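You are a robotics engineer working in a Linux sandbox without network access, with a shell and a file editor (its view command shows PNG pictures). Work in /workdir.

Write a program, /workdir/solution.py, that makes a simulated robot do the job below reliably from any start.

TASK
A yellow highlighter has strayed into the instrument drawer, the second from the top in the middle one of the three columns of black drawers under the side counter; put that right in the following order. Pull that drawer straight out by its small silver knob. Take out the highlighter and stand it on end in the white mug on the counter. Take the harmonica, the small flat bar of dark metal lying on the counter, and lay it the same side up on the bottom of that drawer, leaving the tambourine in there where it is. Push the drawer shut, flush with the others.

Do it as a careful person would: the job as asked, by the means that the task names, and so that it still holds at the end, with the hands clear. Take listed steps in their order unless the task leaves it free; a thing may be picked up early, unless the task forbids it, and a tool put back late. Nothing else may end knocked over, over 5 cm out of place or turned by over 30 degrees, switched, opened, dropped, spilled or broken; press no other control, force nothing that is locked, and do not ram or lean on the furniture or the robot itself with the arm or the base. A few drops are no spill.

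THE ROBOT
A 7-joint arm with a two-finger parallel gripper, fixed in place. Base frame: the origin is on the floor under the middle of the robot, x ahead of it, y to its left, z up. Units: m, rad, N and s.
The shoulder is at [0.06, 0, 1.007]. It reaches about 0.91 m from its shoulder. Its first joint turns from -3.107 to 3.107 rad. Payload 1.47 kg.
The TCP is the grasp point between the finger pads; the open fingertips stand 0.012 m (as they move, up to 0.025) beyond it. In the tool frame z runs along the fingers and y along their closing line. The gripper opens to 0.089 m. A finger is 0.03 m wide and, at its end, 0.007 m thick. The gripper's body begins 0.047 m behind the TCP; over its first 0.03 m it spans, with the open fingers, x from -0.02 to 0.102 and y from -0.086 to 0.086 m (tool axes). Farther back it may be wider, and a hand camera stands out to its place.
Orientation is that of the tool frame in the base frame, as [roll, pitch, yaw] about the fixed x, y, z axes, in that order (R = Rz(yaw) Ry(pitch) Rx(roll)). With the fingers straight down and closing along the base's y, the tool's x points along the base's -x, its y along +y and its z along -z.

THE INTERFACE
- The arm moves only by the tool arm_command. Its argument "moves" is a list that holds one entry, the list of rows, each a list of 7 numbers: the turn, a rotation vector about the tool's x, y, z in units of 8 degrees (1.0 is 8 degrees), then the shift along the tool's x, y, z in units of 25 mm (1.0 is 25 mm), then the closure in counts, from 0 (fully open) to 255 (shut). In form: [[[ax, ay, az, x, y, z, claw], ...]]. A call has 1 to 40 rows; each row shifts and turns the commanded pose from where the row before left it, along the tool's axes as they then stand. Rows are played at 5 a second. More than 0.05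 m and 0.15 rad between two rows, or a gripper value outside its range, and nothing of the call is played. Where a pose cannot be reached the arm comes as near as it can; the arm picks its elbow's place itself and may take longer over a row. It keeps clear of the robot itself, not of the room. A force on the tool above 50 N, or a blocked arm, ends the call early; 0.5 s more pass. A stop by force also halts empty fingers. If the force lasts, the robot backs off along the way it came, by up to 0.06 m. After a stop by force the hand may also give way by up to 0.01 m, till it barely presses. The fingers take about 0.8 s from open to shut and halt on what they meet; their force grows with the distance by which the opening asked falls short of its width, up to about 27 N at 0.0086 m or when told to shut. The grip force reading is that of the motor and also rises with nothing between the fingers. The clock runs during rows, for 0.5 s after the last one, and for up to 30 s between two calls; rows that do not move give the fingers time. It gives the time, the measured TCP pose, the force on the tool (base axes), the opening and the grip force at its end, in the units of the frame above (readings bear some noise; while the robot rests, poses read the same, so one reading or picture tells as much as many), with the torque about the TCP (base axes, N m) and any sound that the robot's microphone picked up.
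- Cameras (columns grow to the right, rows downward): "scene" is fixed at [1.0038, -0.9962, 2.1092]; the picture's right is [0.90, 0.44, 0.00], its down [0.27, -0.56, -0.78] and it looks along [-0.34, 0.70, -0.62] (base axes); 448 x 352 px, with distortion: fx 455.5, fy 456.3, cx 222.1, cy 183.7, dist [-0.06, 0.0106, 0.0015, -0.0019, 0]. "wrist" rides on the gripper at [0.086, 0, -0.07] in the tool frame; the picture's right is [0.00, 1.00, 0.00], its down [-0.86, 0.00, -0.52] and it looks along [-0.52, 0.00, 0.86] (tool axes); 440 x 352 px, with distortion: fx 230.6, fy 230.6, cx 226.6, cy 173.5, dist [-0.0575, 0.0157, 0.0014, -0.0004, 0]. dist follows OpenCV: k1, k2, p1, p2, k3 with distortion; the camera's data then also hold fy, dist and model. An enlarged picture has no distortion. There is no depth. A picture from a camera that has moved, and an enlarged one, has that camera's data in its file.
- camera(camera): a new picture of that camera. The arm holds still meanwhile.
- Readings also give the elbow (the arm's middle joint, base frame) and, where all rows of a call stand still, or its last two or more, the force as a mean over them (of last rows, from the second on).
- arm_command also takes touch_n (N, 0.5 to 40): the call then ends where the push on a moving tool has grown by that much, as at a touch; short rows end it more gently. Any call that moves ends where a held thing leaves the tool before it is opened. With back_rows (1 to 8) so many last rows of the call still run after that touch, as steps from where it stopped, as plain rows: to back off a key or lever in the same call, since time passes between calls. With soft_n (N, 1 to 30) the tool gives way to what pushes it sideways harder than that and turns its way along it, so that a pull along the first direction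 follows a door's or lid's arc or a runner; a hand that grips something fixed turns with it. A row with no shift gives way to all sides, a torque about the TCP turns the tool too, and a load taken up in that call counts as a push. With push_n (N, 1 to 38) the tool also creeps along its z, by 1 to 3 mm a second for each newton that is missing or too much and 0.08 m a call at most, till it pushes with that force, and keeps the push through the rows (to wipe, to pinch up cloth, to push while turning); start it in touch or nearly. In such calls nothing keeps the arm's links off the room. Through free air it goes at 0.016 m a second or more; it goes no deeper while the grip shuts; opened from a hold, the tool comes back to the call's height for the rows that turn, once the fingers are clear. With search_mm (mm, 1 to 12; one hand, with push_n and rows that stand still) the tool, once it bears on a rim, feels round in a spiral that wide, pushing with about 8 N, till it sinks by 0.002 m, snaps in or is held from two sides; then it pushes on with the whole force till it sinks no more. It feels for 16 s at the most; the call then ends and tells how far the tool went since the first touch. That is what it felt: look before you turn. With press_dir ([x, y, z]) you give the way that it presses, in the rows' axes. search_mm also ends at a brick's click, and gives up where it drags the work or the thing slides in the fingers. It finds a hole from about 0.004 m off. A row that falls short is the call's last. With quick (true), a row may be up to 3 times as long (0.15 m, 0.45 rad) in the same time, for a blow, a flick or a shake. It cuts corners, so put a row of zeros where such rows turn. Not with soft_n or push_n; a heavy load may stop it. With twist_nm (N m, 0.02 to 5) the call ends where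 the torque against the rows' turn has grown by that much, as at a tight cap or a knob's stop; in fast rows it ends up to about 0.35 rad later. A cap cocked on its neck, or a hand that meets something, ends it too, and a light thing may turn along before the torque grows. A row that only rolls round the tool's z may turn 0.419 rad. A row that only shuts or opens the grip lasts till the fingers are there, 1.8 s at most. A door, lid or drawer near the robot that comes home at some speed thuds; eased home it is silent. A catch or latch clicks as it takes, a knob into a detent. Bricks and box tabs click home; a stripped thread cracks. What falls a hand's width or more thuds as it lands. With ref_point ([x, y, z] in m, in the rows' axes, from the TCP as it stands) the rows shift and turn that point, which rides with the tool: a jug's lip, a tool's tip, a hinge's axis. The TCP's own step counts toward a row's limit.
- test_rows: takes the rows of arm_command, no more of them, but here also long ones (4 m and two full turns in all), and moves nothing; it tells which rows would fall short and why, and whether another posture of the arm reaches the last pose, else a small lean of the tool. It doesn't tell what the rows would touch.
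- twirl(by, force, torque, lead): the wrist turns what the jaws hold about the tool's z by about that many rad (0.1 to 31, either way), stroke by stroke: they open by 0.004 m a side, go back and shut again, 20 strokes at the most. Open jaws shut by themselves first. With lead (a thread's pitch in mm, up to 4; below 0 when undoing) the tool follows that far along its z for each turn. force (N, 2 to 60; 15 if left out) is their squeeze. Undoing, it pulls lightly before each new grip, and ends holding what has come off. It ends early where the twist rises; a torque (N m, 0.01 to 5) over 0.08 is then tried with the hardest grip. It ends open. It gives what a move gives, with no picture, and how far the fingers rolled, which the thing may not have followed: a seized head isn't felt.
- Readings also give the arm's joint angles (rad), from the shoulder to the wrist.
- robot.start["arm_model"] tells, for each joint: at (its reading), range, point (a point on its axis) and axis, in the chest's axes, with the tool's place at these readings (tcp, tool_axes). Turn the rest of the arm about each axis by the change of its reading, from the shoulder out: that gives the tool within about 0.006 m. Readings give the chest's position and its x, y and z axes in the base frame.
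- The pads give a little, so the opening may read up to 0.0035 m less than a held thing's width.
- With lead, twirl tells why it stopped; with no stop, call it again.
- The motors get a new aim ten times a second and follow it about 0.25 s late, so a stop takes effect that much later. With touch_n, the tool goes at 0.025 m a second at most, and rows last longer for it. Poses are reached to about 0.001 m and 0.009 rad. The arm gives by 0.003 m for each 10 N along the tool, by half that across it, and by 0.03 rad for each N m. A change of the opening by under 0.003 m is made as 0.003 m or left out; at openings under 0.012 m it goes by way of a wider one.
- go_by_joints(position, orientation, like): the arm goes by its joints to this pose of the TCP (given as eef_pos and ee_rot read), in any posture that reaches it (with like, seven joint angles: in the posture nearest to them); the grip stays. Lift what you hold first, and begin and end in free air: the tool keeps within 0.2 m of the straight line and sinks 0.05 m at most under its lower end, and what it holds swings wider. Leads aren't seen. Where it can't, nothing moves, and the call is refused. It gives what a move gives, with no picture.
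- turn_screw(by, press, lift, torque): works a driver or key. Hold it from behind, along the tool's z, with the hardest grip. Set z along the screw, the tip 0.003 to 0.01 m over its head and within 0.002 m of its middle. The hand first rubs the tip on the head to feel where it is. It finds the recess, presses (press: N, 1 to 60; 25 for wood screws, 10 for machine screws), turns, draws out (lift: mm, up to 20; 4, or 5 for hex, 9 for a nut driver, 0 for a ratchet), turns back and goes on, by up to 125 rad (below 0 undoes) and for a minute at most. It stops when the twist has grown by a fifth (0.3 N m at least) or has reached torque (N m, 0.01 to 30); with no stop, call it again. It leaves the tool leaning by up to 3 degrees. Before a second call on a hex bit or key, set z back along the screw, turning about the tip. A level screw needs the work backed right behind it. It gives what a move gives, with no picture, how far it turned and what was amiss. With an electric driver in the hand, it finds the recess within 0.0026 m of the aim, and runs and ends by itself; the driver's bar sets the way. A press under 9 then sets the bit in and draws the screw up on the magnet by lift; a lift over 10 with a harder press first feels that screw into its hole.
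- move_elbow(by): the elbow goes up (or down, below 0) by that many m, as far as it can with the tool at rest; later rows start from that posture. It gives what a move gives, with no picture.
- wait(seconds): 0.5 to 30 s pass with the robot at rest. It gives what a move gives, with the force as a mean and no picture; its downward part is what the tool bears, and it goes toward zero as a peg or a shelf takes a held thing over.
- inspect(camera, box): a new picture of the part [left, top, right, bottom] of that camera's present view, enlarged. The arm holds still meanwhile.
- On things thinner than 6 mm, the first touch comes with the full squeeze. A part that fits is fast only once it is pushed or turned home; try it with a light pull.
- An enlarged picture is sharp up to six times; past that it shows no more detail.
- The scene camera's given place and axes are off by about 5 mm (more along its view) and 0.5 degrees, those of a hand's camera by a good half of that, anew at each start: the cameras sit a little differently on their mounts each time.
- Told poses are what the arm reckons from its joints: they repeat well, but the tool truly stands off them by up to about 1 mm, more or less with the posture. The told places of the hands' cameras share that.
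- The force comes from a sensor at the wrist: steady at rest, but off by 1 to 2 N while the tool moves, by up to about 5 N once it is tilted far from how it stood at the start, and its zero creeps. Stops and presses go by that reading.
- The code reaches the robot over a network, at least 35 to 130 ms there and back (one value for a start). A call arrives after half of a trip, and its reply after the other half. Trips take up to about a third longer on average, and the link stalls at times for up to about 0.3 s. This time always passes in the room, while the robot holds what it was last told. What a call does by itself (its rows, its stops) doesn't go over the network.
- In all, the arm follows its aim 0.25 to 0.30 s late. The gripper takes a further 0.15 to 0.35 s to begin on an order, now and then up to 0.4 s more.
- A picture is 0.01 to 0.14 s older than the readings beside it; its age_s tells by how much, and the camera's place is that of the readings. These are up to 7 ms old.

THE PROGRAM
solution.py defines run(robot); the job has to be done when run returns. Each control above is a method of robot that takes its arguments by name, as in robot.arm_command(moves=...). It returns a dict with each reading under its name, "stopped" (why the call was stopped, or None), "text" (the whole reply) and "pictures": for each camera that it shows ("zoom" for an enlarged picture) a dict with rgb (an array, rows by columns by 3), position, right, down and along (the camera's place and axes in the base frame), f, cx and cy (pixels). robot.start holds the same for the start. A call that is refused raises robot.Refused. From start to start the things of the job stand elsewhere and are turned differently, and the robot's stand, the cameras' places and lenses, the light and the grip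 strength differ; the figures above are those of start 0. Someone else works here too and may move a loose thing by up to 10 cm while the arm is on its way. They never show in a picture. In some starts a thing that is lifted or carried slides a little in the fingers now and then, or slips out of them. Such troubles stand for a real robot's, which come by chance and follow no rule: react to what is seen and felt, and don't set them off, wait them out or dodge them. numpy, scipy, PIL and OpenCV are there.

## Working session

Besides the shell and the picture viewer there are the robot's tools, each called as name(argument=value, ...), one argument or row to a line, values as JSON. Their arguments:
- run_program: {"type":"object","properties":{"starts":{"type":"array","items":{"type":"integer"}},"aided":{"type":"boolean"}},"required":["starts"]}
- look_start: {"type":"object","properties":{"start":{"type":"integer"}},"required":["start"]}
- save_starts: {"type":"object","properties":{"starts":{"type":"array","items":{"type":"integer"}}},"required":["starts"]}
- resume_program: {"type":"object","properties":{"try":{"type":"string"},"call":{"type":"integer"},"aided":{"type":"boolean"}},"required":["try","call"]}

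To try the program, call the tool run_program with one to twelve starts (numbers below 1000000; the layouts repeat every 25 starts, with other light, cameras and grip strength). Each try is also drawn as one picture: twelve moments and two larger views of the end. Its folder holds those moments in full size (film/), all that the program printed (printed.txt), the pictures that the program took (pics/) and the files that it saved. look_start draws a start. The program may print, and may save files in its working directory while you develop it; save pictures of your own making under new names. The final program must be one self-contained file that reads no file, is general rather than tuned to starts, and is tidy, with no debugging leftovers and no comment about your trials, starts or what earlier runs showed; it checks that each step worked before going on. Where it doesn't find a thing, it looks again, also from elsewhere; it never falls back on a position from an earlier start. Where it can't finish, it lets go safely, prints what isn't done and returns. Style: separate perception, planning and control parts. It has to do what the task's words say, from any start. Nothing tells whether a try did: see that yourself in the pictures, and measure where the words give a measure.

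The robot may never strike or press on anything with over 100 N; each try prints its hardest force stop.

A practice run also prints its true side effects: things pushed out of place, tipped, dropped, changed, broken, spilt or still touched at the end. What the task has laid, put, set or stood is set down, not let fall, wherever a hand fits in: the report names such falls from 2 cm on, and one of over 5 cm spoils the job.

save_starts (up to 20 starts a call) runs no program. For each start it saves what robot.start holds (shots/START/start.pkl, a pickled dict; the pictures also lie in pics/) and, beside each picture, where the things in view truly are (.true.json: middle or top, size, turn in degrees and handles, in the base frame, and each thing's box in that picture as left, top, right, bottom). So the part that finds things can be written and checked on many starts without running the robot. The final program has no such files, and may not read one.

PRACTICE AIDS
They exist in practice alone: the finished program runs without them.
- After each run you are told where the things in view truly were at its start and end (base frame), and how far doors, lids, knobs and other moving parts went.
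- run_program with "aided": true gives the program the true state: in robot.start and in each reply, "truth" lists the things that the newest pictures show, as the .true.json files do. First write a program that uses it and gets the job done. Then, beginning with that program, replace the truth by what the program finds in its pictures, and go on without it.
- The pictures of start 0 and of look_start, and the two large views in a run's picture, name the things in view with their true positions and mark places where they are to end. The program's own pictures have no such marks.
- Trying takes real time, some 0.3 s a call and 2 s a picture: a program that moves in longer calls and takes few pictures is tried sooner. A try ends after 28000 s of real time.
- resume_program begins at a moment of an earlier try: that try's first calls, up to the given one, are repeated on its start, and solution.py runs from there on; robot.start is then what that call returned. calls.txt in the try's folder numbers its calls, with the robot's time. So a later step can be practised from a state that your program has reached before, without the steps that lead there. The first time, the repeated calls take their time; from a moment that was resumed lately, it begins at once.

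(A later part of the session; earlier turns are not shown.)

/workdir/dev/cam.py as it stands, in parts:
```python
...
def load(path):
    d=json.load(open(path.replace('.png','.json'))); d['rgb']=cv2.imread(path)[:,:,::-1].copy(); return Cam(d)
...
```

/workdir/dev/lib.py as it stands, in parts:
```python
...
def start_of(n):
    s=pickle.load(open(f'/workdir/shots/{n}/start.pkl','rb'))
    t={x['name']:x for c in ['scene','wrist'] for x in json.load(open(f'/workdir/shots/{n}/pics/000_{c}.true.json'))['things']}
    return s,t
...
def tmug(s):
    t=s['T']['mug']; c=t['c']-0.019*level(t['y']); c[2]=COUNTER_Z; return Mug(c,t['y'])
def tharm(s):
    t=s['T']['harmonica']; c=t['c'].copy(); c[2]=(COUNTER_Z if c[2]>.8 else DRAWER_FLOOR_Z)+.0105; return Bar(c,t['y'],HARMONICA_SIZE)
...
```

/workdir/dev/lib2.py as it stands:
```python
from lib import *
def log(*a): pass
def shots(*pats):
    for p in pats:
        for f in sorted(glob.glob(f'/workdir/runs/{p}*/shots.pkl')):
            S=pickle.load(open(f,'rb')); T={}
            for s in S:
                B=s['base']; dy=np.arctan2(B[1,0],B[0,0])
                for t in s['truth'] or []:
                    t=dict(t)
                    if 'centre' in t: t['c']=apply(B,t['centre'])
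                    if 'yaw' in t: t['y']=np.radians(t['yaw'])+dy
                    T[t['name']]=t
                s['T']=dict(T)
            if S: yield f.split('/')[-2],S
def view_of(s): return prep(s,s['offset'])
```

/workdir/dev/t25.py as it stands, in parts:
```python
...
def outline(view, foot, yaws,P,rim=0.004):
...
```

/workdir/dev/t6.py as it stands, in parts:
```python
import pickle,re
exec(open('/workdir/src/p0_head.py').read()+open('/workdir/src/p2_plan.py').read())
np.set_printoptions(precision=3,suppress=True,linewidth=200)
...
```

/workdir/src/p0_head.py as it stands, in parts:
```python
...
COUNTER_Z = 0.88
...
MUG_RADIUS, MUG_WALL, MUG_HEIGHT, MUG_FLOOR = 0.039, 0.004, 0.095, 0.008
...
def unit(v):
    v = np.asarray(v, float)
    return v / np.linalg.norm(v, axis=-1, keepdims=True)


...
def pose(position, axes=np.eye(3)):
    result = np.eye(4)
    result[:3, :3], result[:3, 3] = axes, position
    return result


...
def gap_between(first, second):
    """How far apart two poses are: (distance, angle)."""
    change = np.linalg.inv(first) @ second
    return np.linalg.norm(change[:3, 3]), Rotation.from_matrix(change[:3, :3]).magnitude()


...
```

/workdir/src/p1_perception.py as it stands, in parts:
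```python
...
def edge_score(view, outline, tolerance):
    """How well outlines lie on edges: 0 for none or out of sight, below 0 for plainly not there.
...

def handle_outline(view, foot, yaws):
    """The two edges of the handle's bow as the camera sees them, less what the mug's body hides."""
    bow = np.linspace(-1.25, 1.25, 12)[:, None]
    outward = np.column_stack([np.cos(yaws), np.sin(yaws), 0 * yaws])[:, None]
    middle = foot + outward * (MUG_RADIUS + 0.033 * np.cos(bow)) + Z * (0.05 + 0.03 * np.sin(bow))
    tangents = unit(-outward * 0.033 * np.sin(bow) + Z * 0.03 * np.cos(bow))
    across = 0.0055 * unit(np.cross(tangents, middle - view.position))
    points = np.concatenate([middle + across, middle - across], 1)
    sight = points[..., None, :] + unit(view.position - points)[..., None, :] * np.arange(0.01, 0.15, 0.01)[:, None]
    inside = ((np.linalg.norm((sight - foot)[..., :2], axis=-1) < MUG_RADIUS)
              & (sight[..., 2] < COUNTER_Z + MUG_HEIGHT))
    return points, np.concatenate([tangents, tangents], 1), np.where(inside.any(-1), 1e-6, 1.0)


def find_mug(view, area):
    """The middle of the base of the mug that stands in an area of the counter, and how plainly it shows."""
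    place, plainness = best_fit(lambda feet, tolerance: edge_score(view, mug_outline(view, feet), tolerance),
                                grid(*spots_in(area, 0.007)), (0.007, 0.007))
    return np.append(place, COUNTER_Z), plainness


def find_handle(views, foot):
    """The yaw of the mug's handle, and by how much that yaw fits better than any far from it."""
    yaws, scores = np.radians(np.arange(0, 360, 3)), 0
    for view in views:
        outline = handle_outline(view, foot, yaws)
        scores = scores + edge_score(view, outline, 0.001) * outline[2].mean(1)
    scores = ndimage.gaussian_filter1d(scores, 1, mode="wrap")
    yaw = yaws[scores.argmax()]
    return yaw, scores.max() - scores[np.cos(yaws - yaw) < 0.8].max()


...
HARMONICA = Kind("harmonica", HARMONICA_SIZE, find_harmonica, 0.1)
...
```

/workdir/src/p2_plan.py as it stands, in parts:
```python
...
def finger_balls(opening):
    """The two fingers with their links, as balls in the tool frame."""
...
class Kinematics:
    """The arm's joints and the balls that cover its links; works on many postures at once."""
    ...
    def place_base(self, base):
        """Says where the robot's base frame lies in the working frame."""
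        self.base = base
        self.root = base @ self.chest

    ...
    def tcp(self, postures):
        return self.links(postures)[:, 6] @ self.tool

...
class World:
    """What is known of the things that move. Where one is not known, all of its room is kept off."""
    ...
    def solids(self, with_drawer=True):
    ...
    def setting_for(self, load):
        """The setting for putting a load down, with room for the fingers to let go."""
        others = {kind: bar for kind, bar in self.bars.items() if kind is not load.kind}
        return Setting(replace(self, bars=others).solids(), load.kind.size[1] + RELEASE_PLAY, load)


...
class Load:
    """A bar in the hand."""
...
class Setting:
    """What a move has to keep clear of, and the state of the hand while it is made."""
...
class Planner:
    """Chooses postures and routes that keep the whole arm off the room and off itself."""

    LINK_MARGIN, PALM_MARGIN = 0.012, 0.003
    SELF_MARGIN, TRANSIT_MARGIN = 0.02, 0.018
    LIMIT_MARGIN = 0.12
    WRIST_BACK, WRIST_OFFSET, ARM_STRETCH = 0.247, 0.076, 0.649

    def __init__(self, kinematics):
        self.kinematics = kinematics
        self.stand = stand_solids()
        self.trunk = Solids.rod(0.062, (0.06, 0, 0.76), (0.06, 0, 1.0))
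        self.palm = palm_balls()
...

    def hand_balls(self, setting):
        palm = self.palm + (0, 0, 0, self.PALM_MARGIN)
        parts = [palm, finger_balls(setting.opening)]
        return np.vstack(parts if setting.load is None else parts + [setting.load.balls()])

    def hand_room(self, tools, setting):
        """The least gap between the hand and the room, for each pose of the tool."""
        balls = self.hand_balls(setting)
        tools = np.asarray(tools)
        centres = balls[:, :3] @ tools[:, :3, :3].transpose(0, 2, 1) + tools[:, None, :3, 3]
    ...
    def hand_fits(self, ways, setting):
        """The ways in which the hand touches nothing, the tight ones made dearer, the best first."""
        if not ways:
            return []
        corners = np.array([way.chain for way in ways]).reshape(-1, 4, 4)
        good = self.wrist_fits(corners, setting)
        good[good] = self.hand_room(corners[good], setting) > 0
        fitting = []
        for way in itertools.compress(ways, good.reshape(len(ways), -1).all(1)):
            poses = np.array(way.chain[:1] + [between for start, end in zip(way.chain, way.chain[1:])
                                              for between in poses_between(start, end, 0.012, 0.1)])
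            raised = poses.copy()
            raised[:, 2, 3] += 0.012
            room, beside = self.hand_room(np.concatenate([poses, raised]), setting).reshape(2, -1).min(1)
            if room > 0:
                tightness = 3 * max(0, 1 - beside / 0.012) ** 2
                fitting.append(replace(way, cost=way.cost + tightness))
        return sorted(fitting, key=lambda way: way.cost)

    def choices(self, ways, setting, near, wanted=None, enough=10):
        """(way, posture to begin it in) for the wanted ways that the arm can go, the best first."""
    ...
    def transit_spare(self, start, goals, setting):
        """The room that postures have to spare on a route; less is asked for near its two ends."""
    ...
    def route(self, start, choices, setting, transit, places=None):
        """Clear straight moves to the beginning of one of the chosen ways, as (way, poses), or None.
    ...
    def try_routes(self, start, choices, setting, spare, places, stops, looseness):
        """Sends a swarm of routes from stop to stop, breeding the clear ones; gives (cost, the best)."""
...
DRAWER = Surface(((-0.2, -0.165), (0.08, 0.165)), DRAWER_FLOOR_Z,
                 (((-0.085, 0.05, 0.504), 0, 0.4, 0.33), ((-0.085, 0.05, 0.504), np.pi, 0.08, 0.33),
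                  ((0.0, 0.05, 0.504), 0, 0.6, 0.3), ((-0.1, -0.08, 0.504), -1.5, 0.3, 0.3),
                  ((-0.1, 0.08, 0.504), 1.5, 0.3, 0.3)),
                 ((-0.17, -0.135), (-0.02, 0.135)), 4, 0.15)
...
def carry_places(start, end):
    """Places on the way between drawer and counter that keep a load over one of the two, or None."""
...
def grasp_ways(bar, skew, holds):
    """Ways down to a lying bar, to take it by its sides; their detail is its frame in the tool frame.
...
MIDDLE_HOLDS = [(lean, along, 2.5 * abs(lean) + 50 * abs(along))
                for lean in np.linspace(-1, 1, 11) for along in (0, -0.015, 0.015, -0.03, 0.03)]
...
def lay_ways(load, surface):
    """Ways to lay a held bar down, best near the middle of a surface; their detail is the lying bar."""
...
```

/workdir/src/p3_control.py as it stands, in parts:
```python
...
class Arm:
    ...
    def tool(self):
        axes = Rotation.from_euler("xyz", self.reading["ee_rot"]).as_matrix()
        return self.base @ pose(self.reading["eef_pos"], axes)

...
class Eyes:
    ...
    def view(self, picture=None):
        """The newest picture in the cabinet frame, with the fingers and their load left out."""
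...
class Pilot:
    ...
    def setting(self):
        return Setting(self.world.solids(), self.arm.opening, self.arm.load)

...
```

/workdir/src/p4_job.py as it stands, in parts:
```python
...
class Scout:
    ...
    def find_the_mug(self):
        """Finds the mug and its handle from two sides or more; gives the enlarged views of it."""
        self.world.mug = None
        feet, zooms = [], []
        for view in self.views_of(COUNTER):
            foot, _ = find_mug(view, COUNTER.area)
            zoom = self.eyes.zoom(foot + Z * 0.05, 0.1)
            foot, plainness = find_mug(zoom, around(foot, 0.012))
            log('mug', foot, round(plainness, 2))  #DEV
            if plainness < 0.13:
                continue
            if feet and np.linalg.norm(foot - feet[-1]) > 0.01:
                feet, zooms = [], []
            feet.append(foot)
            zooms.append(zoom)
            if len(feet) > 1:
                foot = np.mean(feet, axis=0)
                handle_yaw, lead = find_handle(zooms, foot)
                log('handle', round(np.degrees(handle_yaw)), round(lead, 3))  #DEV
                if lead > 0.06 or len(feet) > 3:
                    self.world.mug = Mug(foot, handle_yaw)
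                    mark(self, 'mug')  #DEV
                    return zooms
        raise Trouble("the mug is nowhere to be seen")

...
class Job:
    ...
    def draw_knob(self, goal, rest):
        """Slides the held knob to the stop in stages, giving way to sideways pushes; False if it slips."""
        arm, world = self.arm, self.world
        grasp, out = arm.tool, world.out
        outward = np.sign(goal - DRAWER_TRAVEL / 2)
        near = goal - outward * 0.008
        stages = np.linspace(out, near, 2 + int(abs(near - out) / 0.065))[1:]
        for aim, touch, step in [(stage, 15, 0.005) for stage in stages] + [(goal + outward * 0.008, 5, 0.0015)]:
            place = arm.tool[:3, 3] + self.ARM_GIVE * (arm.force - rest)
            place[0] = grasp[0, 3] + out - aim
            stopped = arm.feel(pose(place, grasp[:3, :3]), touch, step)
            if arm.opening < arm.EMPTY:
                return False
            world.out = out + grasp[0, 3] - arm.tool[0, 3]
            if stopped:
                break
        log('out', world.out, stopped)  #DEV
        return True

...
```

```bash
cd /workdir && python3 - <<'EOF'
p='src/p1_perception.py'; s=open(p).read()
old=s[s.index("def handle_outline"):s.index("def find_mug")]
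new='''def handle_outline(view, foot, yaws):
    """The two edges of the handle's bow as the camera sees them, less what the mug's body hides."""
    bow, wide, tall, thick = np.linspace(-1.25, 1.25, 12)[:, None], 0.031, 0.032, 0.0125
    outward = np.column_stack([np.cos(yaws), np.sin(yaws), 0 * yaws])[:, None]
    middle = foot + outward * (0.04 + wide * np.cos(bow)) + Z * (0.0515 + tall * np.sin(bow))
    tangents = unit(-outward * wide * np.sin(bow) + Z * tall * np.cos(bow))
    across = thick / 2 * unit(np.cross(tangents, middle - view.position))
    points = np.concatenate([middle + across, middle - across], 1)
    sight = points[..., None, :] + unit(view.position - points)[..., None, :] * np.arange(0.01, 0.15, 0.005)[:, None]
    inside = ((np.linalg.norm((sight - foot)[..., :2], axis=-1) < MUG_RADIUS + 0.004)
              & (sight[..., 2] < COUNTER_Z + MUG_HEIGHT + 0.004))
    return points, np.concatenate([tangents, tangents], 1), np.where(inside.any(-1), 1e-6, 1.0)


'''
s=s.replace(old,new)
s=s.replace("scores = scores + edge_score(view, outline, 0.001) * outline[2].mean(1)","scores = scores + (edge_score(view, outline, 0.001) + 0.07) * outline[2].mean(1)")
open(p,'w').write(s)
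p='src/p4_job.py'; s=open(p).read()
s=s.replace("if lead > 0.06 or","if lead > 0.1 or")
s=s.replace("(goal + outward * 0.008, 5, 0.0015)]","(goal + outward * 0.008, 5, 0.0007)]").replace("near = goal - outward * 0.008","near = goal - outward * 0.006")
open(p,'w').write(s)
p='src/p2_plan.py'; s=open(p).read()
s=s.replace("    LINK_MARGIN, PALM_MARGIN = 0.012, 0.003\n","    LINK_MARGIN, PALM_MARGIN, LOAD_MARGIN = 0.012, 0.003, 0.01\n")
s=s.replace('''    def hand_balls(self, setting):
        palm = self.palm + (0, 0, 0, self.PALM_MARGIN)
        parts = [palm, finger_balls(setting.opening)]
        return np.vstack(parts if setting.load is None else parts + [setting.load.balls()])

    def hand_room(self, tools, setting):
        """The least gap between the hand and the room, for each pose of the tool."""
        balls = self.hand_balls(setting)
''','''    def hand_balls(self, setting, load_margin=0):
        parts = [self.palm + (0, 0, 0, self.PALM_MARGIN), finger_balls(setting.opening)]
        return np.vstack(parts + [setting.load.balls() + (0, 0, 0, load_margin)] if setting.load else parts)

    def hand_room(self, tools, setting, load_margin=0):
        """The least gap between the hand and the room, for each pose of the tool."""
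        balls = self.hand_balls(setting, load_margin)
''')
s=s.replace('''        """The ways in which the hand touches nothing, the tight ones made dearer, the best first."""
''','''        """The ways in which the hand touches nothing, the tight ones made dearer, the best first.

        The room at the sides is judged a little higher up, where the ground does not count.
        """
''')
s=s.replace('''            raised = poses.copy()
            raised[:, 2, 3] += 0.012
            room, beside = self.hand_room(np.concatenate([poses, raised]), setting).reshape(2, -1).min(1)
            if room > 0:
''','''            raised = pose(Z * (0.012 + self.LOAD_MARGIN * bool(setting.load))) @ poses
            beside = self.hand_room(raised, setting, self.LOAD_MARGIN).min()
            if beside > 0 and self.hand_room(poses, setting).min() > 0:
''')
open(p,'w').write(s)
EOF
cat > dev/t26.py <<'EOF'
from lib2 import *
r,S=next(shots('015_start9')); st,_=start_of(9)
K=Kinematics(st); K.place_base(S[-1]['base']); P=Planner(K)
q=np.array([-1.8,-0.82,2.22,1.23,0.55,0.99,0.21]); T=K.tcp(q)[0]; print(T[:3,3]*1000)
w=World(.26,tmug(S[-1]),True,np.array([-.026,-.06]))
bar=tharm(S[-1]); way=min(grasp_ways(bar,.35,MIDDLE_HOLDS),key=lambda x:sum(gap_between(x.chain[0],T))); load=Load(HARMONICA,way.detail)
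se=w.setting_for(load); tr=Setting(w.solids(),.028,load)
t=time.time(); ch=P.choices(lay_ways(load,DRAWER),se,q); print(len(ch),time.time()-t); np.set_printoptions(precision=2)
for a,b in ch[:8]: print(round(a.cost,2),b)
for places in (carry_places(T,ch[0][0].chain[0]),None):
    t=time.time(); print([ (lambda r:r and len(r[1]))(P.route(q,ch,se,tr,places)) for i in range(8)],time.time()-t)
spare=P.transit_spare(q,np.array([x.chain[0] for x,_ in ch]),tr)
for stops in (2,3,4,6):
    for loose in (.3,.6,1,1.4):
        t=time.time(); print(stops,loose,[round(float(P.try_routes(q,ch,se,spare,None,stops,loose)[0]),1) for i in range(6)],round(time.time()-t,1))
EOF
python3 dev/t26.py
```

```text
[173.9 190.  981.5]
30 0.22654318809509277
0.88 [-0.45  0.82  0.76  2.16 -0.36  0.6  -1.86]
0.88 [-0.4   0.78  0.71  2.16 -0.27  0.59 -1.92]
0.88 [-0.58  0.92  0.87  2.14 -0.57  0.66 -1.71]
0.88 [-0.    0.63  0.35  2.16  0.27  0.59 -2.3 ]
0.88 [ 0.06  0.62  0.29  2.16  0.34  0.6  -2.34]
0.88 [-0.26  0.74  0.75  2.22 -1.49  0.83  2.42]
0.88 [-0.69  1.06  0.99  2.12 -0.8   0.76 -1.56]
0.88 [-0.56  1.05  1.1   2.22 -1.71  1.19  2.41]
[None, None, None, None, None, None, None, None] 0.7146632671356201
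[4, None, 2, None, None, None, None, 4] 3.3796920776367188
2 0.3 [inf, inf, inf, inf, inf, inf] 0.1
2 0.6 [inf, inf, inf, inf, inf, 2.8] 0.4
2 1 [inf, inf, inf, inf, inf, inf] 0.2
2 1.4 [inf, inf, inf, inf, inf, inf] 0.1
3 0.3 [inf, inf, inf, inf, inf, inf] 0.1
3 0.6 [inf, inf, inf, inf, inf, inf] 0.1
3 1 [inf, inf, inf, inf, inf, inf] 0.2
3 1.4 [inf, inf, inf, inf, inf, inf] 0.1
4 0.3 [inf, inf, inf, inf, inf, inf] 0.4
4 0.6 [inf, inf, inf, inf, inf, 4.1] 0.4
4 1 [inf, inf, inf, inf, inf, inf] 0.2
4 1.4 [inf, inf, inf, inf, inf, inf] 0.1
6 0.3 [4.7, inf, inf, inf, inf, inf] 0.9
6 0.6 [inf, inf, 4.2, 5.3, inf, 4.6] 2.1
6 1 [inf, inf, inf, inf, inf, inf] 0.2
6 1.4 [inf, inf, inf, 4.2, inf, inf] 1.0
```

```bash
cd /workdir; ls; wc -l src/*.py; cat dev/build.sh; cat dev/hooks.py; ls runs | tail -20
```

```text
dev
pics
runs
shots
solution.py
src
src_v1
src_v2
start0
  139 src/p0_head.py
  546 src/p1_perception.py
  710 src/p2_plan.py
  188 src/p3_control.py
  419 src/p4_job.py
 2002 total
#!/bin/bash
# usage: build.sh [experiment file]   |   build.sh final
cd /workdir
if [ "$1" = final ]; then cat src/p*.py | grep -v '#DEV' > solution.py
else cat src/p*.py dev/hooks.py $1 > solution.py; fi
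python3 -m py_compile solution.py && rm -rf __pycache__
import pickle, time, sys, traceback
np.set_printoptions(precision=4, suppress=True, linewidth=220)
SHOTS = []
TRUTH = {}
LOG = open('log.txt', 'w', buffering=1)
def log(*a): print(*a, file=LOG)
def things(o):
    return {x['name']: x for x in o.get('truth', None) or []}
def see(o):
    for n, t in things(o).items():
        if n in ('mug', 'harmonica', 'highlighter', 'highlighter cap', 'tambourine'):
            if n in TRUTH and np.linalg.norm(np.subtract(TRUTH[n]['centre'], t['centre'])) > 0.003 and 'B' in TRUTH: log('TRUTH', n, apply(TRUTH['B'], t['centre']), t['tilt'])
            TRUTH[n] = t
def trace(arm, o):
    T = arm.tool
    log('   t=%.1f' % o['clock'], 'p', T[:3, 3], 'z', T[:3, 2].round(2), 'F', arm.force.round(1), 'w', o['width'], o['grip_force'], 'q', np.round(o['joint angles'], 2), o['stopped'] or '', [l for l in o['text'].split('\n') if 'sound' in l or 'heard' in l] or '')
def true_base(o):
    dr = things(o)['centre second drawer']; k = np.array(dr['handles'][0]); a = -unit(dr['axis']); k = k + a * dr['now']
    return np.linalg.inv(pose([k[0], k[1], 0], np.column_stack([a, np.cross(Z, a), Z])))
def keep(arm, o, eyes):
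    f = sys._getframe(2); names = []
    while f and len(names) < 2:
        if f.f_code.co_name not in ('look', 'snap', 'views_of'): names.append(f.f_code.co_name)
        f = f.f_back
    tag = names[0] + ('_z' if 'zoom' in o['pictures'] else ''); see(o); log('  shot', len(SHOTS), tag)
    SHOTS.append(dict(tag=tag, pic=list(o['pictures'].values())[0], base=arm.base.copy(), tool=arm.tool, offset=eyes.offset, load=arm.load and (arm.load.kind.name, arm.load.held), reading={k: v for k, v in arm.reading.items() if k not in ('pictures', 'truth')}, truth=o.get('truth')))
def mark(scout, what):
    arm, w = scout.arm, scout.world; B = arm.base; dy = np.arctan2(B[1, 0], B[0, 0])
    if 'B' not in TRUTH: return
    per = lambda a, p: round(float((np.degrees(a) + p / 2) % p - p / 2), 1)
    try:
        if what in ('coarse', 'fine'):
            E = B @ np.linalg.inv(TRUTH['B']); log('ERR', what, (E[:2, 3] * 1000).round(1), per(np.arctan2(E[1, 0], E[0, 0]), 360), 'offset', (scout.eyes.offset * 1000).round(1))
        elif what == 'mug':
            t = TRUTH['mug']; y = np.radians(t['yaw']) + dy; log('ERR mug', ((w.mug.foot - apply(B, t['centre']) + 0.019 * level(y))[:2] * 1000).round(1), per(w.mug.handle_yaw - y, 360))
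        elif what == 'harmonica':
            t = TRUTH[what]; b = w.bars[HARMONICA]; log('ERR harmonica', ((b.centre - apply(B, t['centre'])) * 1000).round(1), per(b.yaw - np.radians(t['yaw']) - dy, 180))
        else:
            a, c = (apply(B, TRUTH[n]['centre']) for n in ('highlighter', 'highlighter cap')); u = unit(c - a)
            F = w.bars[HIGHLIGHTER].frame if what == 'highlighter' else arm.tool @ arm.load.held
            log('ERR', what, ((F[:3, 3] - a - u * 0.0078) * 1000).round(1), np.degrees(np.arccos(F[:3, 0] @ u)).round(1))
    except KeyError: pass
real_run = run
def run(robot):
    if things(robot.start): TRUTH['B'] = true_base(robot.start); see(robot.start)
    try: real_run(robot)
    finally: pickle.dump(SHOTS, open('shots.pkl', 'wb')); log('cpu', time.process_time())
011_start2
011_start3
011_start34
011_start35
011_start36
011_start37
011_start5
011_start6
011_start8
012_start34
012_start37
012_start38
012_start39
014_start1
015_start0
015_start10
015_start4
015_start7
015_start8
015_start9
```

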